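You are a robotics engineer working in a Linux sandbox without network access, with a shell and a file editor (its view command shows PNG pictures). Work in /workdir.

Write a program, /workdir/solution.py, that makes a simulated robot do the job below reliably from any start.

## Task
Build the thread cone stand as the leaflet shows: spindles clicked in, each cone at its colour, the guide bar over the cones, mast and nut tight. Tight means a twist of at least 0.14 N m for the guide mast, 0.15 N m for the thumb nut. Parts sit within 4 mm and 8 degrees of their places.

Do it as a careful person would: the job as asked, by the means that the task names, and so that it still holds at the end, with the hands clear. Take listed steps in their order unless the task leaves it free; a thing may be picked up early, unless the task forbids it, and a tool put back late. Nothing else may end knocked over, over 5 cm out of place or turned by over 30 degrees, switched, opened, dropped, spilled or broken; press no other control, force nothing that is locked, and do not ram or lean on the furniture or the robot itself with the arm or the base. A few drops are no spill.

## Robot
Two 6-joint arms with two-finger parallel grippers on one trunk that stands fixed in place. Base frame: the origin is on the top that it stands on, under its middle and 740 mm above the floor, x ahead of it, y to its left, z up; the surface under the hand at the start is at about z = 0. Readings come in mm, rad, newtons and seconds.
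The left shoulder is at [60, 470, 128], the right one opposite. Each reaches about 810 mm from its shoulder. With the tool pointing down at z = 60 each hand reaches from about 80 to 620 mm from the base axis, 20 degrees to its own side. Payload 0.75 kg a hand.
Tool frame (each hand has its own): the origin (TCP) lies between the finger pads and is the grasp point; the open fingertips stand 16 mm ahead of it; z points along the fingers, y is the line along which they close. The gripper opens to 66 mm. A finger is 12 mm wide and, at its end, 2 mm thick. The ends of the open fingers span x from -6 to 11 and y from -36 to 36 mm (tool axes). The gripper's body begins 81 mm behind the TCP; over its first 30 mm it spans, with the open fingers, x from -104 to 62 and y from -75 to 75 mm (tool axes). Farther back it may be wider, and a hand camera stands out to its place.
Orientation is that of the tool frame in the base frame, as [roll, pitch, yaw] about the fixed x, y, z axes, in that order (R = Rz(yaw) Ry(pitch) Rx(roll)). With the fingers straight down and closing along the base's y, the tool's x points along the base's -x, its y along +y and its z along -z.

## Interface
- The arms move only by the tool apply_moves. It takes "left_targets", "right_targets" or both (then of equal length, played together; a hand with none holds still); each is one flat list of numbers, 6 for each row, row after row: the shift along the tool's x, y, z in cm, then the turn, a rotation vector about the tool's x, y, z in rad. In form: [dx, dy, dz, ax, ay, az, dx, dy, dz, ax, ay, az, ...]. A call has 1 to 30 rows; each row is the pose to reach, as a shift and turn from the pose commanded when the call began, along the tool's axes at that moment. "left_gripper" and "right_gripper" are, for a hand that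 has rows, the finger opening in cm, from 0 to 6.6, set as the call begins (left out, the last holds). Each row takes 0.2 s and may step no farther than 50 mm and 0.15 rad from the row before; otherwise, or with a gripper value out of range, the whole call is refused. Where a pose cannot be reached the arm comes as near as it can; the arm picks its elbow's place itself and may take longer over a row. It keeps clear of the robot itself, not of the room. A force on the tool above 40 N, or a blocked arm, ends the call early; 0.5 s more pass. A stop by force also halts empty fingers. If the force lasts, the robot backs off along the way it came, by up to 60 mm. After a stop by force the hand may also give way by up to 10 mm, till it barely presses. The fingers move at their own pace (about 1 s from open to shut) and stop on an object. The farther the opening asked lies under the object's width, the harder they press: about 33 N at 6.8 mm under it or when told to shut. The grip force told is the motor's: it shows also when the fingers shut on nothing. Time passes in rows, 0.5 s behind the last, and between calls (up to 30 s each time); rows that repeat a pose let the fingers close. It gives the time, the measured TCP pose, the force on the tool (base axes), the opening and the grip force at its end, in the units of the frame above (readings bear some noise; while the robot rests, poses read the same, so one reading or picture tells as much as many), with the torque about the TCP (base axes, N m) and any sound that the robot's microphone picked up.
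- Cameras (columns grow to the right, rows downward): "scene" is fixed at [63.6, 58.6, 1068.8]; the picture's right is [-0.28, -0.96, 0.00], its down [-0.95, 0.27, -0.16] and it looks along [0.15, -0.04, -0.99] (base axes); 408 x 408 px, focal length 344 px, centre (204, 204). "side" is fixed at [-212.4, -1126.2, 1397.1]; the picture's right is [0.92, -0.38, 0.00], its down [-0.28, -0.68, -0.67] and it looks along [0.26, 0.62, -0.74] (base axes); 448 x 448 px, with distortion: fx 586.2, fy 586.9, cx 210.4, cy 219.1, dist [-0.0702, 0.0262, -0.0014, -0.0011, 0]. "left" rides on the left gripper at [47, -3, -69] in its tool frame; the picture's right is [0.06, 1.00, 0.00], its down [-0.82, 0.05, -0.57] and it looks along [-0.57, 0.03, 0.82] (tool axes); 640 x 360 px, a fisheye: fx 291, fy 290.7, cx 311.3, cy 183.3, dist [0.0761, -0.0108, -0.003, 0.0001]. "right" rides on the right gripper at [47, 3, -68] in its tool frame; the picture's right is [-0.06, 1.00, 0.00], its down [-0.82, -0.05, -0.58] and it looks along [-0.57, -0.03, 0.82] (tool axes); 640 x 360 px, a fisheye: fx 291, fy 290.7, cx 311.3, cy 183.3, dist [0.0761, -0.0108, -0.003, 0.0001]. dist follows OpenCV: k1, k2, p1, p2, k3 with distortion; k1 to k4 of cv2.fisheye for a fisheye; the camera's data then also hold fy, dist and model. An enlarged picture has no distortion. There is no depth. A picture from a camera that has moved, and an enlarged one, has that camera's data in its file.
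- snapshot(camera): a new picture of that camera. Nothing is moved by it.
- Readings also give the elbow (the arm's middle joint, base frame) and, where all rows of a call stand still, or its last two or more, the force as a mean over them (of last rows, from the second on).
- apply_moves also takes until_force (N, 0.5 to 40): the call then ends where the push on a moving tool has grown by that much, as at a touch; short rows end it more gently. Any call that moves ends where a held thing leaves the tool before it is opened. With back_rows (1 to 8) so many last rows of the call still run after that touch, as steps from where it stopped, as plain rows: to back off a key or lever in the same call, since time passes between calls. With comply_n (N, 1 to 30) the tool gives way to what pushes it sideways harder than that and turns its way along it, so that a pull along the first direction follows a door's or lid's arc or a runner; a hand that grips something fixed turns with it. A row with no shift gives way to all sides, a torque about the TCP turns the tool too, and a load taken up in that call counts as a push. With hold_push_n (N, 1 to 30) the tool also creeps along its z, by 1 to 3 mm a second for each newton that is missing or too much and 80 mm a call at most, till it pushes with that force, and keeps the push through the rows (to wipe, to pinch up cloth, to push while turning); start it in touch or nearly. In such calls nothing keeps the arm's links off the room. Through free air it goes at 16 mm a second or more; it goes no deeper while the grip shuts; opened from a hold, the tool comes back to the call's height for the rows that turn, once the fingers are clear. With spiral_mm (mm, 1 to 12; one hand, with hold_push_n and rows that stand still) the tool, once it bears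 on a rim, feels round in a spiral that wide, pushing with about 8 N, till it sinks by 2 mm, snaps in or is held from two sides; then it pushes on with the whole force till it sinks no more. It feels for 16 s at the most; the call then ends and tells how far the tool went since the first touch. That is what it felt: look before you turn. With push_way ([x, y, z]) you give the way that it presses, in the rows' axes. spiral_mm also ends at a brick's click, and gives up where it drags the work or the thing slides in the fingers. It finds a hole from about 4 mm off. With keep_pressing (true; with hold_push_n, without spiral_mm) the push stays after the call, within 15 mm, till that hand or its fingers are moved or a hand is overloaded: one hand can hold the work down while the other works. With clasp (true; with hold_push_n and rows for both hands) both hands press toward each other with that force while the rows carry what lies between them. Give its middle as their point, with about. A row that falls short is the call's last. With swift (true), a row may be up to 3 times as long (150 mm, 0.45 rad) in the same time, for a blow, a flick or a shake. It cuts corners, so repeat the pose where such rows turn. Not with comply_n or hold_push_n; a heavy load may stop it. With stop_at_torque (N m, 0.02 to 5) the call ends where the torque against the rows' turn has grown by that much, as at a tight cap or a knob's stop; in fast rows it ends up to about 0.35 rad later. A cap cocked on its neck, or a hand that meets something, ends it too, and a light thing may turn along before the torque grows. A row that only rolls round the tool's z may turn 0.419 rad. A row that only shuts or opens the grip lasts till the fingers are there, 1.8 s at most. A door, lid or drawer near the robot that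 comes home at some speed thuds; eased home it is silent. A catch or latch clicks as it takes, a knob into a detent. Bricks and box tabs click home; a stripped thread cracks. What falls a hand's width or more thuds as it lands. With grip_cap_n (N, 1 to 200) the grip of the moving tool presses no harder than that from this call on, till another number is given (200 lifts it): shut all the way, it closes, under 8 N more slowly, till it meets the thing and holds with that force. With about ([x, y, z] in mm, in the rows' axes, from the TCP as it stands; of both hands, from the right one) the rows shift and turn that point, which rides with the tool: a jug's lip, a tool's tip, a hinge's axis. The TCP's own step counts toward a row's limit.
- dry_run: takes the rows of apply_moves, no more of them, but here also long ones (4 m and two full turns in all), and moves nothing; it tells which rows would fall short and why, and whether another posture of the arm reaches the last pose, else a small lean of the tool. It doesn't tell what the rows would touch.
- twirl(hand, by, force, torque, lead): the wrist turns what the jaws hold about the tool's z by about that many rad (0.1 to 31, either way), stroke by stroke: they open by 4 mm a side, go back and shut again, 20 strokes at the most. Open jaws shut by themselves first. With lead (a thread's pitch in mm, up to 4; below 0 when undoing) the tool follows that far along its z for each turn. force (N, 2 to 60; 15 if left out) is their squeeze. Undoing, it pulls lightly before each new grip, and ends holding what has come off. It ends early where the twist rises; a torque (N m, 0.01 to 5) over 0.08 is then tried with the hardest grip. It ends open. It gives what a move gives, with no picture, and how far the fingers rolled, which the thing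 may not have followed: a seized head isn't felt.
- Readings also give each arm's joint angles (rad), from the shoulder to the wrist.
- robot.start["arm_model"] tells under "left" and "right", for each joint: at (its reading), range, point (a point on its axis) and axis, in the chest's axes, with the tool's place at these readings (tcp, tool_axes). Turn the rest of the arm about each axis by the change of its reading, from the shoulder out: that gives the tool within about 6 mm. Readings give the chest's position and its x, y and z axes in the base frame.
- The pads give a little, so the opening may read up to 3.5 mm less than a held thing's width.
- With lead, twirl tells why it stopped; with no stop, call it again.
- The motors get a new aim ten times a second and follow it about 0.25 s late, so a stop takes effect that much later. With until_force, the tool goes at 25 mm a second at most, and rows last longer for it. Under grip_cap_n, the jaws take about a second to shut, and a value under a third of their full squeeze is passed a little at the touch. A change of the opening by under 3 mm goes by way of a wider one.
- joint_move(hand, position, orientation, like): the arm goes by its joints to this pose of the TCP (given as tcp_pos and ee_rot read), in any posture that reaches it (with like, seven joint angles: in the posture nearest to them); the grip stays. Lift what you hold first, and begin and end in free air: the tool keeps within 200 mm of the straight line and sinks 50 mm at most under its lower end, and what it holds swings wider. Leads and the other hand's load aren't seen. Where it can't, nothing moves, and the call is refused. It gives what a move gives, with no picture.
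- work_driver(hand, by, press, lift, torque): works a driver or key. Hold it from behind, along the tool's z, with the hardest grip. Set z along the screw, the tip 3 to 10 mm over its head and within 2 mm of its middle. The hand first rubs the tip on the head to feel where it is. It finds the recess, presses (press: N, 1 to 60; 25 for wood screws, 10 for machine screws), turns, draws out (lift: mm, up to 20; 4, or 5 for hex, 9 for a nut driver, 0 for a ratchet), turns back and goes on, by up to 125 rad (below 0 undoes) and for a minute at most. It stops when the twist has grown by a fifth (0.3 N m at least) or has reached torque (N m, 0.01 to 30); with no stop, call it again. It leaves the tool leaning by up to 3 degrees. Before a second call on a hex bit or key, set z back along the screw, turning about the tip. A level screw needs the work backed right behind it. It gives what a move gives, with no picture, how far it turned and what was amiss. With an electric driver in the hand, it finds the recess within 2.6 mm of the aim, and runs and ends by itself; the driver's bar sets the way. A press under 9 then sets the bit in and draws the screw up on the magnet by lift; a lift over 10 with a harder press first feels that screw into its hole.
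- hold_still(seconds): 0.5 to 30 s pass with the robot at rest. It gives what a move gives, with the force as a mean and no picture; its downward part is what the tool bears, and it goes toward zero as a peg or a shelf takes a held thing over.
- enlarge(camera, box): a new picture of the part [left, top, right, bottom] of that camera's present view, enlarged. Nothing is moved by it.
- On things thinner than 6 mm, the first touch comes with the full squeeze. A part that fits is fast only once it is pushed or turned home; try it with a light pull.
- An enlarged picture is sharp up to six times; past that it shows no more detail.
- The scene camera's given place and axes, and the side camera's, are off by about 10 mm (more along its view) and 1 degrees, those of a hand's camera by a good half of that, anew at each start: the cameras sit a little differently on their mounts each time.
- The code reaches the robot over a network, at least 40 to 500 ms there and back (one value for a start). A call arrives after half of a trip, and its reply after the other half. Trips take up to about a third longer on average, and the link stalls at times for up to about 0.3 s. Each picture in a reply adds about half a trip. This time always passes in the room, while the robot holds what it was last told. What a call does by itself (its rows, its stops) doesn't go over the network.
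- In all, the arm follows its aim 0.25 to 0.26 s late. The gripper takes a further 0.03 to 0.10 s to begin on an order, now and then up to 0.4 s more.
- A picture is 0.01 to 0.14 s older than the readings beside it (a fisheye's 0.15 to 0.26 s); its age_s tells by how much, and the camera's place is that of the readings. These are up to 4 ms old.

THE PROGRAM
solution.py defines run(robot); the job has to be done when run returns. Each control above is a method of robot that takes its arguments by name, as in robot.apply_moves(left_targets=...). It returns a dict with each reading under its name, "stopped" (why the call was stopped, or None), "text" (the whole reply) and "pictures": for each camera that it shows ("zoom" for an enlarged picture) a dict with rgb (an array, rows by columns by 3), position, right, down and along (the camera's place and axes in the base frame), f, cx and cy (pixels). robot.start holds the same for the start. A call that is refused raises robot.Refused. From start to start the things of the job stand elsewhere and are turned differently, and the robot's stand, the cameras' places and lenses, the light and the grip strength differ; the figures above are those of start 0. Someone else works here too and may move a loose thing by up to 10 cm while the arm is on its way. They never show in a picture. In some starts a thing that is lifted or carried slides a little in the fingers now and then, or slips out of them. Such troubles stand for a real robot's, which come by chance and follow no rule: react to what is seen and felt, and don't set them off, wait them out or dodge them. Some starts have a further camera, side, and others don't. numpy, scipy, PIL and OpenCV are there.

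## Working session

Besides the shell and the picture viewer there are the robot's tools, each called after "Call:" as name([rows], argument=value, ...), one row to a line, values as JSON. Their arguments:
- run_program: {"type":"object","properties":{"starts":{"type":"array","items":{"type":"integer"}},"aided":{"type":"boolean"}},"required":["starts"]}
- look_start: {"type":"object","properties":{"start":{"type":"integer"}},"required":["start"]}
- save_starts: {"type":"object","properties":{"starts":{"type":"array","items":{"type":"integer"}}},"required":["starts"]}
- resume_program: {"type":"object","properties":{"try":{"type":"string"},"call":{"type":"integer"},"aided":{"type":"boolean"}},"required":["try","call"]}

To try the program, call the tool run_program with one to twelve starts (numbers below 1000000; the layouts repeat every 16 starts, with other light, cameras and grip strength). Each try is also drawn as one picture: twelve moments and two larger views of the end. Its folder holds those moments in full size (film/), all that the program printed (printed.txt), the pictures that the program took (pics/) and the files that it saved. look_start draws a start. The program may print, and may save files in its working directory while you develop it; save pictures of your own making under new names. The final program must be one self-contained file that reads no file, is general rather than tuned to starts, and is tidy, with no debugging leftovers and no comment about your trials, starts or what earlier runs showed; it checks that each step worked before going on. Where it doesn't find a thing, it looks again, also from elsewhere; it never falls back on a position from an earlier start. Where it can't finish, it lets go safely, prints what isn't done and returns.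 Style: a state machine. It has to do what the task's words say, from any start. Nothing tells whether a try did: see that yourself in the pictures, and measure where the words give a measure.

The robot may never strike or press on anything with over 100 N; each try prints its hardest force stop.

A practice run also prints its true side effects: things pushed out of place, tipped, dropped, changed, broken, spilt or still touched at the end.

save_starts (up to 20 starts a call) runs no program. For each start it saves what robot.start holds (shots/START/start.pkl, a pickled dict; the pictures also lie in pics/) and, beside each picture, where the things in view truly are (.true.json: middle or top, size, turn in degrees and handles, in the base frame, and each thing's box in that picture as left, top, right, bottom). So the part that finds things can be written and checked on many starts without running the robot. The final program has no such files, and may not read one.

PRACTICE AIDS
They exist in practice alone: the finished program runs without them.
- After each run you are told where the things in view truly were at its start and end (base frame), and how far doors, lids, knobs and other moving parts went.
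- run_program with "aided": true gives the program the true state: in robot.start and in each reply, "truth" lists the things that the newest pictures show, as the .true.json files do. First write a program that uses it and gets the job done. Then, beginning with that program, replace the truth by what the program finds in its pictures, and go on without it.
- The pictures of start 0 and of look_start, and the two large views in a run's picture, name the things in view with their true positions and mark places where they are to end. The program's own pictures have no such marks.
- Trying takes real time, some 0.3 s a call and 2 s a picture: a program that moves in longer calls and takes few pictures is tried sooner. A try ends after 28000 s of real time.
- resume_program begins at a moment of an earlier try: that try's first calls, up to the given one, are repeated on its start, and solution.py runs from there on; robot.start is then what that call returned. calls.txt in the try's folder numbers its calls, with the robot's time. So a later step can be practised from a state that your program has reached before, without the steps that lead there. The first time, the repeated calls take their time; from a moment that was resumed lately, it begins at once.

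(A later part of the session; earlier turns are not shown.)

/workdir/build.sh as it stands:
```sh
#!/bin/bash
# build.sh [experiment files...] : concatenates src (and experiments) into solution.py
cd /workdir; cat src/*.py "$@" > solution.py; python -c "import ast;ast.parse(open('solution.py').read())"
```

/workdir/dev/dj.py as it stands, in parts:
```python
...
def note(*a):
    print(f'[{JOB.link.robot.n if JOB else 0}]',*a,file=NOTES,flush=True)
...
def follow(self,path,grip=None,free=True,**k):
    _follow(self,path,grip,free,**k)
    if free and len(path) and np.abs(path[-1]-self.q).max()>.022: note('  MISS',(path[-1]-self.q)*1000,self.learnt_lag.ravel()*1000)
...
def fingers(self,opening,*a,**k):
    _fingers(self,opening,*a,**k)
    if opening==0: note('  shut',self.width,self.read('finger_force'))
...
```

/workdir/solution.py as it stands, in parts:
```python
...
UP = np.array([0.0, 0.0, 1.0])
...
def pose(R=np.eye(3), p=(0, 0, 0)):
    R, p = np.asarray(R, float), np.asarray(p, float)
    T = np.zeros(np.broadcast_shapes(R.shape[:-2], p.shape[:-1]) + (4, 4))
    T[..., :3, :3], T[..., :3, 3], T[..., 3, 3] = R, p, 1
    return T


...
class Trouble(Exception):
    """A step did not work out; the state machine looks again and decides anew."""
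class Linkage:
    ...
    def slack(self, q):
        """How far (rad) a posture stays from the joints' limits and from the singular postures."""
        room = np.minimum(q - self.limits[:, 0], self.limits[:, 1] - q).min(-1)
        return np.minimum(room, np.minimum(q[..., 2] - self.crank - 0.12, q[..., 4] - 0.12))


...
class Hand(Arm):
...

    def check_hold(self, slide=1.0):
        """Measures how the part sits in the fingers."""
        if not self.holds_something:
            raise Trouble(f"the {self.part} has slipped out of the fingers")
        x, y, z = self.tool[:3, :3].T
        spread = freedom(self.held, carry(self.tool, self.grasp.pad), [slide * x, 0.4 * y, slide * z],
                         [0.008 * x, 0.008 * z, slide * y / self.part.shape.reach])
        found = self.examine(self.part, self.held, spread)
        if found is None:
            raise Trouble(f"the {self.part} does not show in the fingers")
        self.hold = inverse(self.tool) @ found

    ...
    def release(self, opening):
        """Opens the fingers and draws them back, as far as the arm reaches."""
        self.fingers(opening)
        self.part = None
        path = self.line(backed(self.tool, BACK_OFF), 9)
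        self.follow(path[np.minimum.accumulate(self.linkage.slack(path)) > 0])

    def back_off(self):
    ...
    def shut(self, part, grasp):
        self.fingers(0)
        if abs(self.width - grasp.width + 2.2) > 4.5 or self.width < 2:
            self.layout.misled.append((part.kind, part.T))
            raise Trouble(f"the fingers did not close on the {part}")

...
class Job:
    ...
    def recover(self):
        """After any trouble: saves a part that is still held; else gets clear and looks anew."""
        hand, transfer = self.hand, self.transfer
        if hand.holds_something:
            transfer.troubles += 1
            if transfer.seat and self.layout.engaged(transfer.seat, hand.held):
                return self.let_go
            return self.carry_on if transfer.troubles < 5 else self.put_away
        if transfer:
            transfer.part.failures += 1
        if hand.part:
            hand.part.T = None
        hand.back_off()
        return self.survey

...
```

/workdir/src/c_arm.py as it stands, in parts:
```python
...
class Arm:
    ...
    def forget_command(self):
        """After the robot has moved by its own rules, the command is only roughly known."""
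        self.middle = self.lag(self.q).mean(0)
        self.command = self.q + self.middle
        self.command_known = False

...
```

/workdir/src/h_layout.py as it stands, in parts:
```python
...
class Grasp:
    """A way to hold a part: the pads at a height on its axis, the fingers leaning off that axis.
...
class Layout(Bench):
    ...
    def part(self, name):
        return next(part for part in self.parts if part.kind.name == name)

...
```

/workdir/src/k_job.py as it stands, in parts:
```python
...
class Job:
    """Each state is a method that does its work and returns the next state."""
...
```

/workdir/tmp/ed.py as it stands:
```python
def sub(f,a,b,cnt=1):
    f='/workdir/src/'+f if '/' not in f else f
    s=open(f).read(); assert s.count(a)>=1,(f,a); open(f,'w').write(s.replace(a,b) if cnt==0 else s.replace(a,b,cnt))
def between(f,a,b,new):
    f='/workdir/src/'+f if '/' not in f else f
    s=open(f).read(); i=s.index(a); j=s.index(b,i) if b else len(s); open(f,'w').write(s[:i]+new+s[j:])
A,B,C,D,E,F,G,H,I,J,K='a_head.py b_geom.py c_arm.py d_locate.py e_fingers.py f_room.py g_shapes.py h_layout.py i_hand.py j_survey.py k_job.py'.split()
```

View /workdir/tmp/a.png

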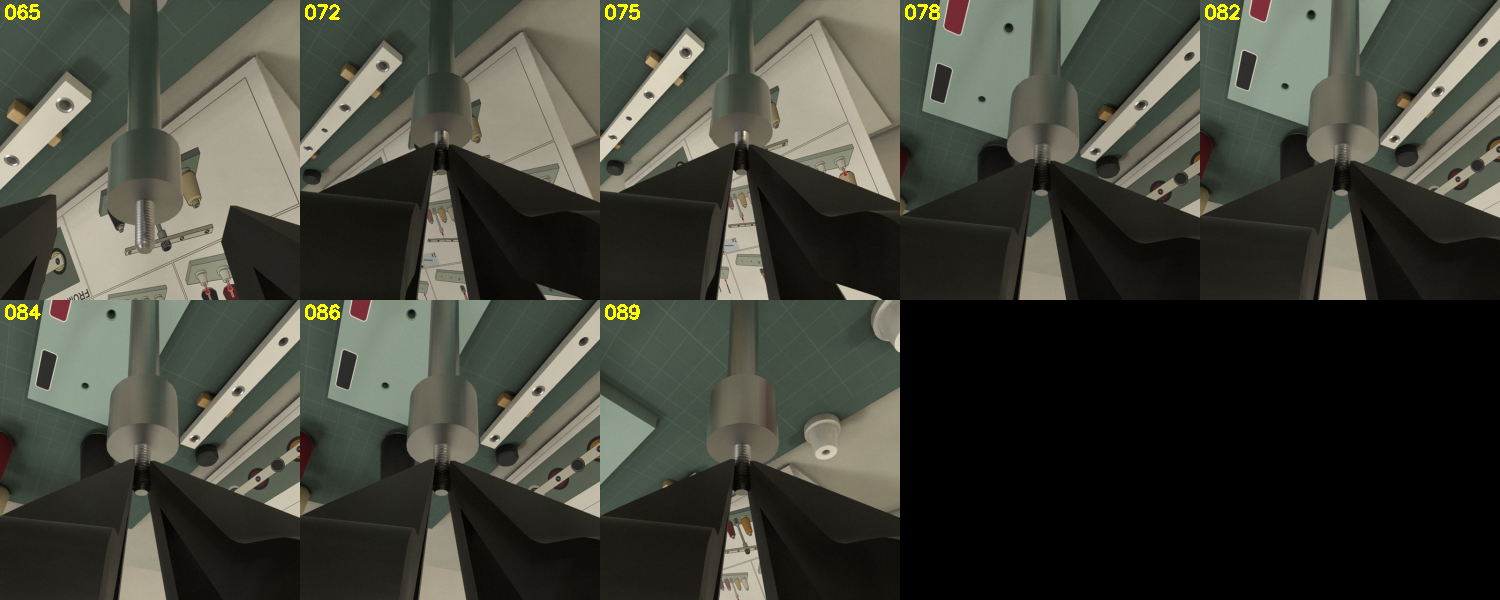

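```bash
cd /workdir; sed -n 1,125p src/h_layout.py; grep -n "def refuge" -A32 src/h_layout.py
```

```text
# ---------------------------------------------------------------- the parts and where they are

PAD = np.array([1.5, 0.0, 6.0])
ON_AXIS = np.array([0.0, 0.0, 6.0])
TIP_CORNERS = np.array([(-1.3, 0.0, 15.3), (8.6, 0.0, 15.3)])
BACK_OFF = 45.0


class Grasp:
    """A way to hold a part: the pads at a height on its axis, the fingers leaning off that axis.
    A bite limits how far the fingertips reach past the axis, for thin parts that lie."""

    def __init__(self, shape, height, lean, cost, bite=np.inf, pad=PAD):
        self.height, self.lean, self.cost = height, np.radians(lean), cost
        T = pose(DOWN @ about(1, -self.lean), height * UP) @ pose(p=-pad)
        forward = np.sign(T[0, 2])
        T[0, 3] -= forward * max((carry(T, TIP_CORNERS)[:, 0] * forward).max() - bite, 0)
        self.T = flat_pose(0, 0, np.pi / 2) @ T
        self.pad = carry(inverse(self.T), height * UP)
        self.width = 2 * shape.radius_at(np.clip(height + span(8, 1), 0.1, shape.height - 0.1)).max()
        self.opening = min(self.width + 18, 66.0)
        run = np.array([backed(self.T, distance) for distance in (0, 15, 30)])
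        self.possible = gaps(shape.blocks(np.eye(4)), placed(run, hand_balls(self.opening))).min() > 1


@dataclass(eq=False)
class Kind:
    """One sort of thing. Heights on the stand are those of its foot over the table."""

    name: str
    shape: Solid
    colour: tuple = None        # None for bare metal
    usual: tuple = (0,)         # tilts in degrees at which it is laid out ...
    raised: float = 0.0         # ... so far over the surface
    fallen: tuple = ()          # further tilts at which it may come to rest
    lying: float = 90.0         # its tilt on its side
    balance: float = 0.0        # the height of its middle of weight
    styles: list = ()           # ways to hold it
    guide: str = None           # the kind over whose top it goes
    play: float = 2.0           # how far off centre it still goes in
    entry: float = None         # where it meets the stand
    depth: float = 3.0          # so far under that it is in
    rest: float = None          # where it ends
    thread: float = 0.0         # how much of the way there is screwed
    head: float = None          # the height at which it is gripped for that

    def __post_init__(self):
        self.grasps = [grasp for grasp in (Grasp(self.shape, *style) for style in self.styles) if grasp.possible]
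        self.turning = Grasp(self.shape, self.head, 0, 0, pad=ON_AXIS) if self.thread else None

    @property
    def rises(self):
        """Heights over its place on the stand: half-way in, and hovering over the mouth."""
        return [(self.entry - self.rest) / 2, self.entry - self.rest + 22]


def styles(height, costs, *more):
    return [(height, lean, cost, *more) for lean, cost in costs.items()]


ANY_LEAN = {0: 2, 15: 0, 30: 1, 45: 4, 60: 9, -15: 3, -30: 5, -45: 7, -60: 12}
OVERTURNING = {lean: 10 for lean in (90, 120, 135, 150, -90, -120, -135, -150)}
KINDS = {kind.name: kind for kind in (
    Kind("cone", CONE, usual=(0, 95.9), lying=95.9, balance=36, play=4.0, entry=94.0, rest=33.0,
         styles=styles(56, ANY_LEAN) + styles(40, {45: 8, 60: 10, -45: 10, -60: 12})
         + styles(32, {90: 10, 115: 12, 135: 16, -90: 12, -115: 14}, 6.0)),
    Kind("rack", RACK, (160, 131, 80)),
    Kind("bar", BAR, (198, 194, 167), raised=10.0, fallen=(0,), balance=4.5, guide="mast", entry=192.0, rest=175.0,
         styles=styles(11.5, {0: 0}) + styles(12.5, {12: 3, -12: 3, 25: 8, -25: 8})),
    Kind("mast", MAST, fallen=(90.3,), lying=90.3, balance=73, entry=36.0, rest=BASE_TOP, thread=5.3, head=143,
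         styles=styles(140, {0: 0, 15: 2, 30: 5, 45: 9, -15: 4}) + styles(85, {45: 12, 60: 12, -45: 14, -60: 14, 90: 20})),
    Kind("adapter", ADAPTER, (150, 147, 124), usual=(0, 23), fallen=(105.3, 180), lying=105.3, balance=13,
         guide="spindle", entry=94.0, depth=5.5, rest=BASE_TOP, styles=styles(23, ANY_LEAN) + styles(16, OVERTURNING)),
    Kind("nut", NUT, (44, 44, 38), fallen=(90, 180), balance=9, guide="mast", entry=192.0, depth=1.5, rest=184.0, thread=5.3,
         head=17, styles=styles(12, {0: 0}, np.inf, ON_AXIS) + styles(11, {30: 20, 45: 20, -45: 20}) + styles(6, OVERTURNING)),
    Kind("spindle", SPINDLE, usual=(), fallen=(90, 0), balance=40, entry=BASE_TOP, rest=13.0,
         styles=styles(54, {20: 2, 30: 0, 45: 4}) + styles(49, {53: 10, 60: 16})
         + styles(44, {35: 12, 45: 12, 60: 14, -45: 18, 90: 20}, 1.8)))}


class Part:
    """A thing of the kit. Its pose T is None while it is lost; its seat is None while it is loose."""

    def __init__(self, name, thread_colour=None):
        self.kind, self.shape, self.thread_colour = KINDS[name], KINDS[name].shape, thread_colour
        self.colour = tuple(0.74 * np.array(THREAD_COLOURS[thread_colour])) if thread_colour else self.kind.colour
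        self.T = self.seat = None
        self.doubt = 3.0
        self.failures = 0

    def __str__(self):
        return f"{self.thread_colour} cone" if self.thread_colour else self.kind.name


class Seat:
    """A place on the stand. Its part is fast once it is clicked in or tight, and done once it is seen to sit."""

    def __init__(self, name, y=0.0, thread_colour=None):
        self.kind, self.y, self.thread_colour = KINDS[name], y, thread_colour
        self.part = None
        self.fast = self.done = False
        self.strokes, self.twist, self.poor_grasps = 0, 0.0, []

    def __str__(self):
        return " ".join(filter(None, [self.thread_colour, self.kind.name, self.y and f"at {self.y:+.0f} mm"]))

    def takes(self, part):
        return part.kind is self.kind and part.thread_colour == self.thread_colour

    def fill(self, part, fast):
        self.part, self.fast, part.seat = part, fast, self

    def vacate(self):
        self.part.seat = None
        self.part, self.fast, self.done = None, False, False


class Layout(Bench):
    """All that is known to stand on the table."""

    def __init__(self):
        super().__init__()
        self.shoulders = []
334:    def refuge(self, hand):
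335-        """A resting pose at which the hand can leave what it holds, or None."""
336-        part = hand.part
337-        for upright in (True, False):
338-            for T in self.resting_poses(part, upright, [hand]):
339-                if np.isfinite(hand.tools_for(T, [30, 60])[1].min()):
340-                    return T
341-        return None
342-
343-    def relays(self, part, picks, places, upright, between):
344-        """Transfers to resting poses from which the part gets on more easily, with their costs."""
345-        able = [hand for hand, (costs, _) in zip(self.hands, picks) if np.isfinite(costs.min())]
346-        options, can_stand = [], np.array([0 if abs(grasp.lean) < 1.1 else np.inf for grasp in part.kind.grasps])
347-        for T in self.resting_poses(part, upright, self.hands if between else able[:1]) if able else ():
348-            there = self.at_rest(part, T)
349-            first, relay = self.best(part, picks, np.array([costs for costs, _ in there]), None, T)
350-            second, standing_up = (self.best(part, there, onward)[0] for onward in (places, can_stand))
351-            if tilt_of(T) < tilt_of(part.T) - 1:
352-                second = min(second, 130 + min(standing_up, 70))
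353-            elif not upright:
354-                second = min(second, 200 + standing_up, 300 if length((T - part.T)[:2, 3]) > 100 else np.inf)
355-            options.append((max(first, second) + 25, relay))
356-        return options
357-
358-    def easier_end(self, part, places):
359-        """The pose of a part whose ends are alike, with that end as its top by which it is easier to place."""
360-        return min((part.T, part.shape.overturned(part.T)), key=lambda T: self.best(part, self.at_rest(part, T), places)[0])
361-
362-    def passable(self, transfer):
363-        """Whether the loaded hand has a roomy way to the seat."""
364-        hand, part, grasp, rises = transfer.hand, transfer.part, transfer.grasp, transfer.part.kind.rises
365-        T, blocks = self.layout.seat_pose(transfer.seat), self.layout.blocks(part)
366-        turn_ = self.rate(hand, part, T, [grasp], rises, blocks)[1][0]
```

```bash
cd /workdir; grep -n "^class Sighting" -A112 src/g_shapes.py | cut -d- -f2- ; grep -n "^class Grasp" -A36 src/g_shapes.py | cut -d- -f2-; sed -n 120,200p dev/dj.py; cat dev/yd.py
```

```text
187:class Sighting:
    """The edges of a shape at about the pose T as one view would show them."""

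    def __init__(self, shape, T, view, whole=False):
        self.view = view
        self.points, self.tangents, self.contour = shape.outline(carry(inverse(T), view.eye))
        world = carry(T, self.points)
        shown = np.ones(len(world), bool) if whole else view.inside(view.project(world), 3) & ~view.hidden(world)
        self.points, self.tangents, self.contour = self.points[shown], self.tangents[shown], self.contour[shown]
        self.weights = np.where(self.contour, 1.0, 0.6)
        self.scale = view.scale(np.median(world[shown], 0) if shown.any() else T[:3, 3])
        self.along = unit(view.project(carry(T, self.points + 0.1 * self.tangents)) - view.project(carry(T, self.points)))
        self.normals = self.along @ np.array([[0.0, -1.0], [1.0, 0.0]])

    def likeness(self, poses, blur, step=1):
        """The weighted count of edges that show, for each of many poses; with a step, of only some of the edges."""
        if len(poses) > 500 * step:
            return np.concatenate([self.likeness(some, blur, step) for some in np.array_split(poses, 2)])
        uv = self.view.project(carry(poses, self.points[::step]))
        field = sample(edge_field(self.view, np.clip(blur * self.scale, 0.8, 9)), uv)
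        nx, ny = self.normals[::step].T
        return (np.minimum(field[..., 0] * (nx * nx - ny * ny) + field[..., 1] * 2 * nx * ny, 1)
                * self.view.inside(uv)) @ self.weights[::step]

    def measure(self, T, reach):
        """The pixel of the likeliest edge for each point, and how clear that edge is (0 to 1)."""
        uv = self.view.project(carry(T, self.points))
        reach = np.clip(reach * self.scale, 1.5, 25)
        offsets, rows = span(reach + 3, 0.5), np.arange(len(uv))
        strips = (uv[:, None, None] + self.normals[:, None, None] * offsets[:, None, None]
                  + self.along[:, None, None] * span(2, 1)[:, None])
        profiles = sample(self.view.rgb, strips).mean(2)
        slopes = 2 * length(gaussian_filter1d(profiles, 2.0, axis=1, order=1)) / (length(profiles) + 43)
        clear = slopes / (slopes + 0.012)
        peaks = (slopes > np.roll(slopes, 1, 1)) & (slopes >= np.roll(slopes, -1, 1)) & (np.abs(offsets) <= reach)
        merit = clear * peaks * np.exp(-0.7 * (offsets / reach) ** 2)
        j = merit[:, 1:-1].argmax(1) + 1
        shift = offsets[j] + 0.5 * summit(*(slopes[rows, j + k] for k in (-1, 0, 1)))
        return uv + self.normals * shift[:, None], np.clip(2.2 * clear[rows, j] - 0.35, 0, 1) * peaks[rows, j]


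def likeness(shape, T, view, blur):
    """A score for the pose T, mainly the share of the shape's edges that the view shows there."""
    sighting = Sighting(shape, T, view)
    return sighting.likeness(T[None], blur)[0] / max(sighting.weights.sum(), 1) + credit(shape, T[None], view)[0]


def gleam(view, scale):
    """From 0 to 1: how much brighter the picture is near each pixel than on both sides, as along a thin steel rod."""
    size = int(np.clip(7 * scale, 5, 45)) | 1
    if ("gleam", size) not in view.cache:
        light = cv2.GaussianBlur(np.log(view.rgb.mean(-1).clip(0) + 20), (0, 0), size / 14)
        ridge = cv2.morphologyEx(light, cv2.MORPH_TOPHAT, np.ones((size, size), np.uint8))
        view.cache["gleam", size] = np.clip(cv2.dilate(ridge, np.ones((size // 2 | 1,) * 2, np.uint8)) / 0.15 - 0.7, 0, 1)
    return view.cache["gleam", size]


def credit(shape, poses, view):
    """Adds to the score of each pose. Any straight edge suits the outline of a lying spindle, but only steel gleams."""
    if shape is not SPINDLE or tilt_of(poses[0]) < 1:
        return np.zeros(len(poses))
    axes = carry(poses, np.outer(np.linspace(3, shape.height - 3, 20), UP))
    shown = view.inside(view.project(axes[0])) & ~view.hidden(axes[0])
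    gleams = sample(gleam(view, view.scale(axes[0].mean(0))), view.project(axes))
    return 0.5 * (gleams @ shown / max(shown.sum(), 8) - 0.55)


def freedom(T, pivot, shifts=(), turns=()):
    """Columns of likely nudges of T: the given shifts, and the given turns about the pivot."""
    return np.array([np.r_[shift, 0, 0, 0] for shift in shifts] + [np.r_[np.cross(w, T[:3, 3] - pivot), w] for w in turns]).T


def polish(shape, T, prior, spread, view):
    """Fits the outline from the pose T. Gives the pose and a score, mainly the share of edges that agree."""
    u = np.linalg.lstsq(spread, difference(T, prior), rcond=None)[0]
    for reach in (1.6, 0.9, 0.5, 0.3):
        T = nudged(prior, spread @ u)
        sighting = Sighting(shape, T, view)
        if len(sighting.points) < 6:
            return prior, 0.0
        poses = nudged(prior, (u + 1e-3 * np.r_[np.zeros((1, len(u))), np.eye(len(u))]) @ spread.T)
        pixels, clear = sighting.measure(T, reach)
        misfit = ((view.project(carry(poses, sighting.points)) - pixels) * sighting.normals).sum(-1).T
        misfit /= max(0.3 * reach * sighting.scale, 0.5)
        r, J = misfit[:, 0], (misfit[:, 1:] - misfit[:, :1]) / 1e-3
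        trust = clear * sighting.weights
        for _ in range(8):
            change = -np.linalg.solve(0.3 * (J.T * trust) @ J + np.eye(len(u)), 0.3 * (J.T * trust) @ r + u)
            trust = clear * sighting.weights / (1 + ((r + J @ change) / 2) ** 2) ** 2
        u = u + change
    T = nudged(prior, spread @ u)
    return T, trust.sum() / max(sighting.weights.sum(), 25) + credit(shape, T[None], view)[0]


def fit_shape(shape, prior, spread, view, draws=1500):
    """The pose of a shape near the prior, within the freedom given by the columns of spread, and its score."""
    sighting = Sighting(shape, prior, view)
    if len(sighting.points) < 6:
        return prior, 0.0
    dice = np.random.default_rng(0)
    wander = shape.apart(nudged(prior, spread.T), prior).max()
    pool, width = np.zeros((1, spread.shape[1])), 1.2
    for blur in (0.3 * wander, 0.15 * wander, 0.07 * wander):
        u = np.r_[pool, pool[dice.integers(len(pool), size=draws)] + width * dice.standard_normal((draws, spread.shape[1]))]
        poses = nudged(prior, u @ spread.T)
        merit = sighting.likeness(poses, blur) + sighting.weights.sum() * credit(shape, poses, view) - 0.3 * (u ** 2).sum(1)
        pool, width = u[np.argsort(-merit)[:25]], width * 0.35
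    starts = []
    for T in nudged(prior, pool @ spread.T):
        if all(shape.apart(T, other) > 1.5 for other in starts):
            starts.append(T)
    return max((polish(shape, T, prior, spread, view) for T in starts[:3]), key=lambda fit: fit[1])

RESUME=None; UNTIL=None
def run(robot):
    global JOB
    if RESUME: JOB,state=restore('/workdir/runs/'+RESUME,robot)
    else: JOB=Job(Counter(robot)); state=JOB.begin
    t0=time.time()
    def wrap(name):
        f=getattr(Job,name)
        def g(self):
            STATE[0]=name; checkpoint(self,g); t=self.transfer
            if UNTIL and UNTIL(self,name): return None
            note(name.upper(),'t=%.0f'%self.link.readings['time_s'],'real %.0f'%(time.time()-t0),f"{t.hand.side} {t.part} -> {t.seat} h={t.grasp.height} lean={np.degrees(t.grasp.lean):.0f}" if name=='pick' else '')
            try: return f(self)
            except Trouble as e: note('TROUBLE',e); raise
            except Exception as e: note('ERROR',traceback.format_exc()); raise
        g.__name__=name; setattr(Job,name,g)
    for name in('begin','survey','search','calibrate','choose','free_up','pick','set_down','place','let_go','inspect','straighten','fasten','recover','carry_on','put_away','finish','give_up'):
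        if hasattr(Job,name): wrap(name)
    try: JOB.run(getattr(JOB,state.__name__))
    finally:
        pickle.dump([slim(v) for v in LOG],open('views.pkl','wb'))
        print('calls',JOB.link.robot.n,'real %.0f'%(time.time()-t0),'done',sum(s.done for s in JOB.layout.seats),'troubles',JOB.troubles)

# practice only: lets go of some parts on their way, to exercise the recovery
DROPS={}
_mgo=Mover.go
def mgo(self,goal,grip=None,pace=40.0):
    arm=self.arm
    if not DROPS:
        DROPS['rng']=rng=np.random.default_rng(int(arm.link.robot.start['pictures']['scene']['rgb'].astype(int).sum()))
        DROPS['kinds']=list(rng.choice(KINDS_TO_DROP,DROP_COUNT,replace=False)); note('DROP PLAN',*DROPS['kinds'])
    rng,part=DROPS['rng'],arm.part
    if part and part.kind.name in DROPS['kinds'] and (part.kind.name in('mast','bar','nut') or rng.random()<.45):
        DROPS['kinds'].remove(part.kind.name)
        def cut(rows,grip):
            Arm.follow(arm,rows[:max(1,int(len(rows)*rng.uniform(0.25,1.)))],grip,free=False)
            note('DROPPED',part,arm.held[:3,3]); print('let go of the',part,'at',arm.held[:3,3])
            arm.fingers(arm.width+6); arm.fingers(0); arm.forget_command()
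            raise Trouble('let go on purpose')
        arm.follow=cut
        try: return _mgo(self,goal,grip,pace)
        finally: del arm.follow
    return _mgo(self,goal,grip,pace)
Mover.go=mgo
KINDS_TO_DROP=['mast','spindle','adapter','cone','bar','nut']; DROP_COUNT=2
```

```bash
cd /workdir/tmp; cp -r ../src src_044; cat > e9.py <<'EOF'
from ed import *
sub(I,'''    def check_hold(self, slide=1.0):
        """Measures how the part sits in the fingers."""
        if not self.holds_something:
            raise Trouble(f"the {self.part} has slipped out of the fingers")
''','''    def spans(self, grasp):
        """Whether the fingers stand as far apart as they do at that grasp."""
        return self.width > 2.0 and abs(self.width - grasp.width + 2.2) < 4.5

    def follow_slide(self):
        """If the fingers have shut on a thinner piece of the part, takes that piece as the one held and tells so."""
        old, shape = self.grasp, self.part.shape
        heights = () if self.spans(old) else np.arange(old.height, shape.height)
        grasps = [grasp for grasp in (Grasp(shape, height, np.degrees(old.lean), 0) for height in heights) if self.spans(grasp)]
        if grasps:
            self.grasp = grasps[len(grasps) // 2]
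            self.hold = self.hold @ pose(p=(old.height - self.grasp.height) * UP)
        return bool(grasps)

    def check_hold(self, slide=1.0):
        """Measures how the part sits in the fingers."""
        if not self.holds_something:
            raise Trouble(f"the {self.part} has slipped out of the fingers")
        if self.follow_slide():
            raise Trouble(f"the {self.part} has slid in the fingers")
''')
sub(I,'''        if abs(self.width - grasp.width + 2.2) > 4.5 or self.width < 2:
''','''        if not self.spans(grasp):
''')
sub(I,'''        self.follow(path[np.minimum.accumulate(self.linkage.slack(path)) > 0])
''','''        slack = np.minimum.accumulate(self.linkage.slack(path))
        self.follow(path[slack > 0], free=slack[-1] > 0.2)
''')
sub(K,'''            transfer.troubles += 1
            if transfer.seat and''','''            transfer.troubles += 1
            hand.follow_slide()
            if transfer.seat and''')
EOF
python3 e9.py; cd ..; cat > dev/yu.py <<'EOF'

UNTIL=lambda job,name: bool(job.layout.seats) and job.layout.seats[0].done
EOF
./build.sh dev/dj.py dev/yu.py; python3 -c "
import solution as s, numpy as np
for sh,h0,w in ((s.MAST,140,4.5),(s.MAST,140,5.8),(s.CONE,56,15.5),(s.CONE,56,30),(s.ADAPTER,23,16),(s.NUT,12,22),(s.BAR,11.5,8)):
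    print(h0,w,[h for h in np.arange(h0,sh.height) if abs(w-s.Grasp(sh,h,30,0).width+2.2)<4.5], s.Grasp(sh,h0,0,0).width)
"; rm -f notes.txt; awk 'length>130' src/*.py; grep -n "def lift" -A10 src/h_layout.py; grep -n "def engaged" -A8 src/h_layout.py
```

```text
140 4.5 [np.float64(159.0), np.float64(160.0), np.float64(161.0), np.float64(162.0), np.float64(163.0), np.float64(164.0), np.float64(165.0), np.float64(166.0)] 23.8
140 5.8 [np.float64(159.0), np.float64(160.0), np.float64(161.0), np.float64(162.0), np.float64(163.0), np.float64(164.0), np.float64(165.0), np.float64(166.0)] 23.8
56 15.5 [np.float64(81.0)] 39.13802734822871
56 30 [np.float64(68.0), np.float64(69.0), np.float64(70.0), np.float64(71.0), np.float64(72.0), np.float64(73.0), np.float64(74.0), np.float64(75.0), np.float64(76.0), np.float64(77.0), np.float64(78.0), np.float64(79.0), np.float64(80.0)] 39.13802734822871
23 16 [np.float64(30.0), np.float64(31.0), np.float64(32.0), np.float64(33.0)] 24.330847189049273
12 22 [np.float64(12.0), np.float64(13.0), np.float64(14.0), np.float64(15.0)] 27.6
11.5 8 [] 20.0
186:    def lift(self, part):
187-        """How far to lift a part to get it clear, also of the spindle or stud that it may be on."""
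188-        seats = [seat for seat in self.seats if seat.kind is part.kind and length((self.seat_pose(seat) - part.T)[:2, 3]) < 12]
189-        return max([30.0] + [seat.kind.entry + 12 - part.T[2, 3] for seat in seats])
190-
191-    def locate(self, view, doubt):
192-        """Corrects a view's predicted pose, and the base's. Gives the information gained, or None."""
193-        predicted, off = view.T, np.sqrt(np.diag(doubt)[:3].max())
194-        if off > 12:
195-            view.T = self.base @ inverse(self.search_base(view, self.base, 100, span(0.14, 0.02))[1]) @ view.T
196-        if off > 1.5 and self.fit_marks(view, np.r_[[15.0] * 3, [0.07] * 3]):
150:    def engaged(self, seat, T):
151-        return T is not None and self.within(seat, T, seat.kind.entry - seat.kind.depth)
152-
153-    def sits(self, seat, T):
154-        return T is not None and self.within(seat, T, seat.kind.rest + (2.5 if seat.kind.thread else 4.5))
155-
156-    def turned_seat(self, seat, T):
157-        """The seat's pose, turned about its axis as the pose T is."""
158-        return self.seat_pose(seat) @ pose(about(2, yaw_of(inverse(self.base) @ T)))
```

Call:
run_program(starts=[125,116])

```text
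start 125: the program ran to its end; ended at 372 s after 157 calls; force stops 0; side effects: none; picture: runs/052_start125/film.png
truly, at the start (base frame, mm): cone adapter middle [389.0, 262.0, 26.0], turned -157.0 degrees; cone adapter middle [447.0, 171.0, 26.0], turned 54.0 degrees; cone adapter middle [159.0, 14.0, 26.0], turned 159.0 degrees; cone adapter middle [259.0, 356.0, 17.0], turned 23.0 degrees; overlocker cone middle [195.0, -457.0, 50.0], turned -135.0 degrees; overlocker cone middle [327.0, -402.0, 50.0], turned 116.0 degrees; overlocker cone middle [191.0, -338.0, 50.0], turned 150.0 degrees; overlocker cone middle [313.0, -290.0, 50.0], turned 155.0 degrees; thread guide bar middle [405.0, -100.0, 24.0], turned -90.0 degrees; steel spindle middle [210.0, 262.0, 53.0], turned -90.0 degrees; steel spindle middle [210.0, 217.0, 53.0], turned -90.0 degrees; steel spindle middle [210.0, 172.0, 53.0], turned -90.0 degrees; steel spindle middle [210.0, 127.0, 53.0], turned -90.0 degrees; guide mast middle [390.0, 100.0, 93.0], turned -90.0 degrees; thumb nut middle [445.0, -245.0, 17.0], turned 177.0 degrees; cone stand base middle [270.0, -90.0, 23.0], turned -90.0 degrees
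truly, at the end (base frame, mm): cone adapter middle [389.0, 262.0, 26.0], turned -157.0 degrees; cone adapter middle [447.0, 171.0, 26.0], turned 54.0 degrees; cone adapter middle [159.0, 14.0, 26.0], turned 159.0 degrees; cone adapter middle [259.0, 356.0, 17.0], turned 23.0 degrees; overlocker cone middle [195.0, -457.0, 50.0], turned -135.0 degrees; overlocker cone middle [327.0, -402.0, 50.0], turned 116.0 degrees; overlocker cone middle [191.0, -338.0, 50.0], turned 150.0 degrees; overlocker cone middle [313.0, -290.0, 50.0], turned 155.0 degrees; thread guide bar middle [405.0, -100.0, 24.0], turned -90.0 degrees; steel spindle middle [210.0, 262.0, 53.0], turned -90.0 degrees; steel spindle middle [210.0, 217.0, 53.0], turned -90.0 degrees; steel spindle middle [210.0, 172.0, 53.0], turned -90.0 degrees; steel spindle middle [210.0, 127.0, 53.0], turned -90.0 degrees; guide mast middle [270.0, -91.0, 109.0], turned -110.0 degrees; thumb nut middle [445.0, -245.0, 17.0], turned 177.0 degrees; cone stand base middle [270.0, -91.0, 23.0], turned -90.0 degrees
calls 157 real 311 done 1 troubles 0

start 116: the program ran to its end; ended at 358 s after 138 calls; force stops 0; side effects: none; picture: runs/052_start116/film.png
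truly, at the start (base frame, mm): cone adapter middle [491.0, 309.0, 26.0], turned -25.0 degrees; cone adapter middle [343.0, 454.0, 26.0], turned 137.0 degrees; cone adapter middle [340.0, 389.0, 26.0], turned 25.0 degrees; cone adapter middle [115.0, 344.0, 17.0], turned -176.0 degrees; overlocker cone middle [123.0, -311.0, 41.0], turned -87.0 degrees; overlocker cone middle [365.0, -244.0, 50.0], turned -22.0 degrees; overlocker cone middle [282.0, -202.0, 50.0], turned 35.0 degrees; overlocker cone middle [350.0, -165.0, 50.0], turned -90.0 degrees; thread guide bar middle [455.0, 50.0, 24.0], turned -90.0 degrees; steel spindle middle [260.0, 412.0, 53.0], turned -90.0 degrees; steel spindle middle [260.0, 367.0, 53.0], turned -90.0 degrees; steel spindle middle [260.0, 322.0, 53.0], turned -90.0 degrees; steel spindle middle [260.0, 277.0, 53.0], turned -90.0 degrees; guide mast middle [440.0, 250.0, 93.0], turned -90.0 degrees; thumb nut middle [475.0, -138.0, 17.0], turned -176.0 degrees; red top middle [476.0, 568.0, 32.0], its own corners (two of the hem, then the upper outer ends) [[480.0, 489.0, 1.0], [472.0, 561.0, 1.0], [574.0, 617.0, 1.0], [399.0, 513.0, 1.0]], the middle of its top edge [498.0, 652.0, 5.0], 21% lying open
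truly, at the end (base frame, mm): cone adapter middle [491.0, 309.0, 26.0], turned -25.0 degrees; cone adapter middle [343.0, 454.0, 26.0], turned 137.0 degrees; cone adapter middle [340.0, 389.0, 26.0], turned 25.0 degrees; cone adapter middle [115.0, 344.0, 17.0], turned -176.0 degrees; overlocker cone middle [123.0, -311.0, 41.0], turned -87.0 degrees; overlocker cone middle [365.0, -244.0, 50.0], turned -22.0 degrees; overlocker cone middle [282.0, -202.0, 50.0], turned 35.0 degrees; overlocker cone middle [350.0, -165.0, 50.0], turned -90.0 degrees; thread guide bar middle [455.0, 50.0, 24.0], turned -90.0 degrees; steel spindle middle [260.0, 412.0, 53.0], turned -90.0 degrees; steel spindle middle [260.0, 367.0, 53.0], turned -90.0 degrees; steel spindle middle [260.0, 322.0, 53.0], turned -90.0 degrees; steel spindle middle [260.0, 277.0, 53.0], turned -90.0 degrees; guide mast middle [320.0, 60.0, 109.0], turned -121.0 degrees; thumb nut middle [475.0, -138.0, 17.0], turned -176.0 degrees; cone stand base middle [320.0, 60.0, 23.0], turned -90.0 degrees
calls 138 real 289 done 1 troubles 0
```

```bash
cd /workdir; grep -n -E "PICK|PLACE|TROUBLE|RECOVER|CARRY|PUT_AWAY|shut|reply" runs/041_start116/notes.txt | head -16; ls runs/041_start116/ck_* | sort -t_ -k3 -n | head -14 | tr '\n' ' '; echo; grep -E "PICK|PLACE" runs/052_start125/notes.txt; cat dev/yr.py | head -20
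```

```text
43:[76] PICK t=221 real 265 left mast -> mast h=140 lean=15
47:[83]   shut 23.2 33.4
50:[85] TROUBLE the mast does not show in the fingers
51:[85] RECOVER t=245 real 280 
52:[85] CARRY_ON t=245 real 280 
56:[88] PLACE t=248 real 285 
71:[122]   shut 22.6 32.8
79:[135]   shut 23.2 33.1
87:[148]   shut 23.2 33.2
95:[163]   shut 23.1 33.3
103:[176]   shut 23.2 32.9
104:[177]   reply apply_moves None stopped in row 17 (left hand): the torque grew by the amount asked; the com
110:[187] PICK t=472 real 457 left spindle -> spindle at -118 mm h=54 lean=30
114:[195]   shut 4.6 32.4
116:[197] PLACE t=494 real 470 
121:[215]   reply apply_moves snap 
runs/041_start116/ck_0.pkl runs/041_start116/ck_4.pkl runs/041_start116/ck_24.pkl runs/041_start116/ck_50.pkl runs/041_start116/ck_76.pkl runs/041_start116/ck_85.pkl runs/041_start116/ck_88.pkl runs/041_start116/ck_107.pkl runs/041_start116/ck_109.pkl runs/041_start116/ck_111.pkl runs/041_start116/ck_125.pkl runs/041_start116/ck_127.pkl runs/041_start116/ck_138.pkl runs/041_start116/ck_140.pkl 
[46] PICK t=127 real 121 left mast -> mast h=140 lean=30
[57] PLACE t=154 real 138 

# practice only: resume at whichever checkpoint has the start's time
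_run=run
def run(robot):
    global RESUME,UNTIL
    for c in CANDIDATES:
        with open('/workdir/runs/'+c,'rb') as f: n,state,readings=pickle.load(f)
        if abs(readings['time_s']-robot.start['time_s'])<3: RESUME=c
    assert RESUME; robot.start.setdefault('pictures',{}).setdefault('scene',None)
    UNTIL=lambda job,name: all(s.done for s in job.layout.seats if s.kind.name=='spindle') or job.troubles>11
    _run(robot)
CANDIDATES=['033_start88/ck_225.pkl','033_start90/ck_210.pkl','033_start92/ck_176.pkl']
```

```bash
cd /workdir; sed -n 47,64p runs/041_start116/notes.txt | cut -c1-220; cat > dev/yv.py <<'EOF'

# practice only: takes the job from one try's checkpoint and the readings from the resumed moment
_restore=restore
def restore(path,robot):
    job,state=_restore(path,robot); job.link.readings=robot.start; job.link.robot.n=0
    job.hand.forget_command(); note('width',job.hand.width)
    def check(): job.hand.check_hold(1.5); return job.place
    job.check=check
    return job,check
RESUME='052_start125/ck_57.pkl'
UNTIL=lambda job,name: job.layout.seats[0].done
EOF
./build.sh dev/dj.py dev/yv.py
```

```text
[83]   shut 23.2 33.4
[85]   fit MAST 0.36 moved [ 3.6 -2.8 -1.3] [-1.2 -1.2 -0. ] at [121.3 190.1  33.9] [-1.  1.]
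[85]   fit MAST 0.32 moved [ -0.1  -0.3 -14.7] [-0.   0.6  0. ] at [117.6 192.5  20.5] [ 0.8 -0.1]
[85] TROUBLE the mast does not show in the fingers
[85] RECOVER t=245 real 280 
[85] CARRY_ON t=245 real 280 
[87]   look (7, 83) [ 0.1  0.1 -0.3] [-0. -0.  0.] sd 0.5 base [307.   60.9] -0.25
[88]   fit MAST 0.36 moved [ 5.4 -3.4  3.4] [-0.4 -0.2 -0. ] at [120.7 192.2  57.1] [ 0.8 -0.3]
[88]   fit MAST 0.57 moved [  6.2  -4.  -24.5] [-1.1 -1.5 -0. ] at [121.5 191.7  29.2] [-0.5  0.4]
[88] PLACE t=248 real 285 
[90]   look (22, 89) [-0.1  0.2  0.1] [-0.1  0.   0. ] sd 0.5 base [307.5  60.9] -0.59
[91]   fit MAST 0.62 moved [0.2 0.4 0.4] [ 0.1 -0.1  0. ] at [-3.5  3.8 54.4] [ 0.3 -0.7]
[96]   feed False gl-0.9,1.2,41.1 st0.4,-0.9,41.6 si1.1,-3.9,36.0(F2) si0.9,-3.6,35.9(F-0) 
[99]   look (23, 91) [0.  0.7 0.4] [-0.  0.  0.] sd 0.5 base [307.6  60.9] -0.63
[100]   fit MAST 0.63 moved [ 1.  -1.7  0.1] [-0.6 -0.4 -0. ] at [ 0.7  1.  55.7] [-0.2  0.1]
[106]   feed True gl-2.0,-0.3,40.0 st1.1,-1.9,42.3 st0.4,-0.2,40.4 si-0.4,1.0,33.4(F0) si-0.9,3.3,30.8(F4) 
[107]   lower  si-0.9,3.3,30.8(F4) si-1.0,3.3,30.8(F9) 
[107] LET_GO t=279 real 309 
```

Call:
resume_program(try="044_start125", call=55)

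```text
start 125: the program crashed; ended at 153 s after 0 calls; force stops 0; side effects: cs mast is still touched; picture: runs/053_start125/film.png
truly, at the start (base frame, mm): cone adapter middle [389.0, 262.0, 26.0], turned -157.0 degrees; cone adapter middle [447.0, 171.0, 26.0], turned 54.0 degrees; cone adapter middle [159.0, 14.0, 26.0], turned 159.0 degrees; cone adapter middle [259.0, 356.0, 17.0], turned 23.0 degrees; overlocker cone middle [195.0, -457.0, 50.0], turned -135.0 degrees; overlocker cone middle [327.0, -402.0, 50.0], turned 116.0 degrees; overlocker cone middle [191.0, -338.0, 50.0], turned 150.0 degrees; overlocker cone middle [313.0, -290.0, 50.0], turned 155.0 degrees; thread guide bar middle [405.0, -100.0, 24.0], turned -90.0 degrees; steel spindle middle [210.0, 262.0, 53.0], turned -90.0 degrees; steel spindle middle [210.0, 217.0, 53.0], turned -90.0 degrees; steel spindle middle [210.0, 172.0, 53.0], turned -90.0 degrees; steel spindle middle [210.0, 127.0, 53.0], turned -90.0 degrees; guide mast middle [390.0, 100.0, 93.0], turned -90.0 degrees; thumb nut middle [445.0, -245.0, 17.0], turned 177.0 degrees; cone stand base middle [270.0, -90.0, 23.0], turned -90.0 degrees
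truly, at the end (base frame, mm): cone adapter middle [389.0, 262.0, 26.0], turned -157.0 degrees; cone adapter middle [447.0, 171.0, 26.0], turned 54.0 degrees; cone adapter middle [159.0, 14.0, 26.0], turned 159.0 degrees; cone adapter middle [259.0, 356.0, 17.0], turned 23.0 degrees; overlocker cone middle [195.0, -457.0, 50.0], turned -135.0 degrees; overlocker cone middle [327.0, -402.0, 50.0], turned 116.0 degrees; overlocker cone middle [191.0, -338.0, 50.0], turned 150.0 degrees; overlocker cone middle [313.0, -290.0, 50.0], turned 155.0 degrees; thread guide bar middle [405.0, -100.0, 24.0], turned -90.0 degrees; steel spindle middle [210.0, 262.0, 53.0], turned -90.0 degrees; steel spindle middle [210.0, 217.0, 53.0], turned -90.0 degrees; steel spindle middle [210.0, 172.0, 53.0], turned -90.0 degrees; steel spindle middle [210.0, 127.0, 53.0], turned -90.0 degrees; guide mast middle [390.0, 100.0, 93.0], turned -94.0 degrees; thumb nut middle [445.0, -245.0, 17.0], turned 177.0 degrees; cone stand kit board middle [305.0, -90.0, 15.0], turned -90.0 degrees
check: the mast has slid in the fingers
calls 0 real 0 done 0 troubles 1
Traceback (most recent call last):
  File "solution.py", line 2892, in run
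    try: JOB.run(getattr(JOB,state.__name__))
         ~~~~~~~^^^^^^^^^^^^^^^^^^^^^^^^^^^^^
  File "solution.py", line 2536, in run
    state = state()
  File "solution.py", line 2883, in g
    STATE[0]=name; checkpoint(self,g); t=self.transfer
                   ~~~~~~~~~~^^^^^^^^
  File "solution.py", line 2863, in checkpoint
    with open(f'ck_{job.link.robot.n}.pkl','wb') as f: pickle.dump((job.link.robot.n,state.__name__,{k:v for k,v in job.link.readings.items() if k!='pictures'}),f); P(f).dump(job)
                                                                                                                                                                     ~~~~~~~~~^^^^^
AttributeError: Can't get local object 'restore.<locals>.check'
```

```bash
cd /workdir; head -40 runs/053_start125/notes.txt | cut -c1-260
```

```text
[0] width 5.0
```

```bash
cd /workdir; cat > dev/yv.py <<'EOF'

# practice only: takes the job from one try's checkpoint and the readings from the resumed moment
_restore=restore
def check(self): self.hand.check_hold(1.5); return self.place
Job.check=check
def restore(path,robot):
    job,state=_restore(path,robot); job.link.readings=robot.start; job.link.robot.n=0
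    job.hand.forget_command(); note('width',job.hand.width)
    return job,job.check
RESUME='052_start125/ck_57.pkl'
UNTIL=lambda job,name: job.layout.seats[0].done
EOF
./build.sh dev/dj.py dev/yv.py
```

```text
(no output)
```

Call:
resume_program(try="044_start125", call=55)

```text
start 125: the program ran to its end; ended at 367 s after 96 calls; force stops 0; side effects: none; picture: runs/054_start125/film.png
truly, at the start (base frame, mm): cone adapter middle [389.0, 262.0, 26.0], turned -157.0 degrees; cone adapter middle [447.0, 171.0, 26.0], turned 54.0 degrees; cone adapter middle [159.0, 14.0, 26.0], turned 159.0 degrees; cone adapter middle [259.0, 356.0, 17.0], turned 23.0 degrees; overlocker cone middle [195.0, -457.0, 50.0], turned -135.0 degrees; overlocker cone middle [327.0, -402.0, 50.0], turned 116.0 degrees; overlocker cone middle [191.0, -338.0, 50.0], turned 150.0 degrees; overlocker cone middle [313.0, -290.0, 50.0], turned 155.0 degrees; thread guide bar middle [405.0, -100.0, 24.0], turned -90.0 degrees; steel spindle middle [210.0, 262.0, 53.0], turned -90.0 degrees; steel spindle middle [210.0, 217.0, 53.0], turned -90.0 degrees; steel spindle middle [210.0, 172.0, 53.0], turned -90.0 degrees; steel spindle middle [210.0, 127.0, 53.0], turned -90.0 degrees; guide mast middle [390.0, 100.0, 93.0], turned -90.0 degrees; thumb nut middle [445.0, -245.0, 17.0], turned 177.0 degrees; cone stand base middle [270.0, -90.0, 23.0], turned -90.0 degrees
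truly, at the end (base frame, mm): cone adapter middle [389.0, 262.0, 26.0], turned -157.0 degrees; cone adapter middle [447.0, 171.0, 26.0], turned 54.0 degrees; cone adapter middle [159.0, 14.0, 26.0], turned 159.0 degrees; cone adapter middle [259.0, 356.0, 17.0], turned 23.0 degrees; overlocker cone middle [195.0, -457.0, 50.0], turned -135.0 degrees; overlocker cone middle [327.0, -402.0, 50.0], turned 116.0 degrees; overlocker cone middle [191.0, -338.0, 50.0], turned 150.0 degrees; overlocker cone middle [313.0, -290.0, 50.0], turned 155.0 degrees; thread guide bar middle [405.0, -100.0, 24.0], turned -90.0 degrees; steel spindle middle [210.0, 262.0, 53.0], turned -90.0 degrees; steel spindle middle [210.0, 217.0, 53.0], turned -90.0 degrees; steel spindle middle [210.0, 172.0, 53.0], turned -90.0 degrees; steel spindle middle [210.0, 127.0, 53.0], turned -90.0 degrees; guide mast middle [270.0, -91.0, 109.0], turned -114.0 degrees; thumb nut middle [445.0, -245.0, 17.0], turned 177.0 degrees; cone stand base middle [270.0, -91.0, 23.0], turned -90.0 degrees
check: the mast has slid in the fingers
calls 96 real 182 done 1 troubles 1
```

```bash
cd /workdir; head -30 runs/054_start125/notes.txt | cut -c1-260
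```

```text
[0] width 5.0
[0] RECOVER t=153 real 0 
[0] CARRY_ON t=153 real 0 
[2]   look (18, 60) [0.3 0.  0.5] [-0.1  0.  -0. ] sd 0.6 base [259.6 -86.9] 0.30
[3]   fit MAST 0.62 moved [ 0.3 -0.2 -6.3] [0.7 0.5 0. ] at [122.3 189.2  42.6] [-0.6  0.6]
[3] PLACE t=155 real 4 
[6]   look (13, 54) [-0.1 -0.1 -0.1] [-0.   0.   0.1] sd 0.6 base [259.8 -86.8] 0.29
[7]   fit MAST 0.68 moved [ 0.5 -1.  -0.1] [-0.4 -0.2  0. ] at [-0.3  1.4 53.4] [ 0.1 -0.2]
[14]   feed True gl-2.0,1.6,36.5 gl-0.9,2.0,39.5 st-0.8,1.4,39.9 st-0.7,1.3,40.0 st0.2,-1.1,42.6 si-0.9,4.4,30.3(F-4) 
[15]   lower  si-0.9,4.4,30.3(F-4) si-0.9,4.3,30.3(F9) 
[15] LET_GO t=172 real 19 
[17] INSPECT t=176 real 21 
[18]   look (16, 70) [-0.1  0.3 -0.1] [-0.  0.  0.] sd 0.5 base [260.1 -86.8] 0.21
[19]   fit MAST 0.71 moved [ 1.8 -3.7 -0.5] [-2.1 -0.8  0. ] at [ 0.6  0.6 29.7] [-0.   0.2]
[19] FASTEN t=176 real 24 
[24]   look (36, 151) [-0.4  0.3  0. ] [0. 0. 0.] sd 0.7 base [260.2 -87. ] 0.25
[26]   settle  gl-0.6,0.1,178.2 
[28]   shut 23.3 26.4
[29]   stroke 0.0 gl-0.6,0.1,178.2 tw 0.05
[31] INSPECT t=217 real 56 
[32]   look (43, 98) [0.3 0.6 0.2] [0.  0.1 0. ] sd 0.6 base [260.2 -86.8] 0.20
[33]   fit MAST 0.76 moved [ 0.4 -0.5  0.3] [-0.2  0.1  0. ] at [ 0.3 -0.7 29. ] [0.1 0.2]
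[33] FASTEN t=217 real 58 
[37]   look (37, 149) [-0.1 -0.   0.1] [ 0.   0.  -0.1] sd 0.5 base [260.2 -87.1] 0.25
[42]   settle  gl1.2,0.4,176.9 st1.1,0.1,175.4 gl-0.6,-0.8,178.1 st-0.3,-0.5,179.5 
[44]   shut 23.2 25.6
[45]   stroke 0.0 st-0.3,-0.5,179.5 tw 0.07
[47] INSPECT t=255 real 84 
[48]   look (42, 93) [ 0.2  0.2 -0.1] [-0.1  0.1  0. ] sd 0.5 base [260.2 -86.8] 0.20
[49]   fit MAST 0.73 moved [ 0.4 -0.4 -0. ] [-0.3  0.1 -0. ] at [ 0.3 -0.7 28. ] [0.1 0.3]
```

```bash
cd /workdir/tmp; python3 -c "
from ed import *
sub(I,'np.arange(old.height, shape.height)','np.arange(old.height, shape.height + 8)')"; cd ..; ./build.sh dev/dj.py dev/yd.py
```

```text
(no output)
```

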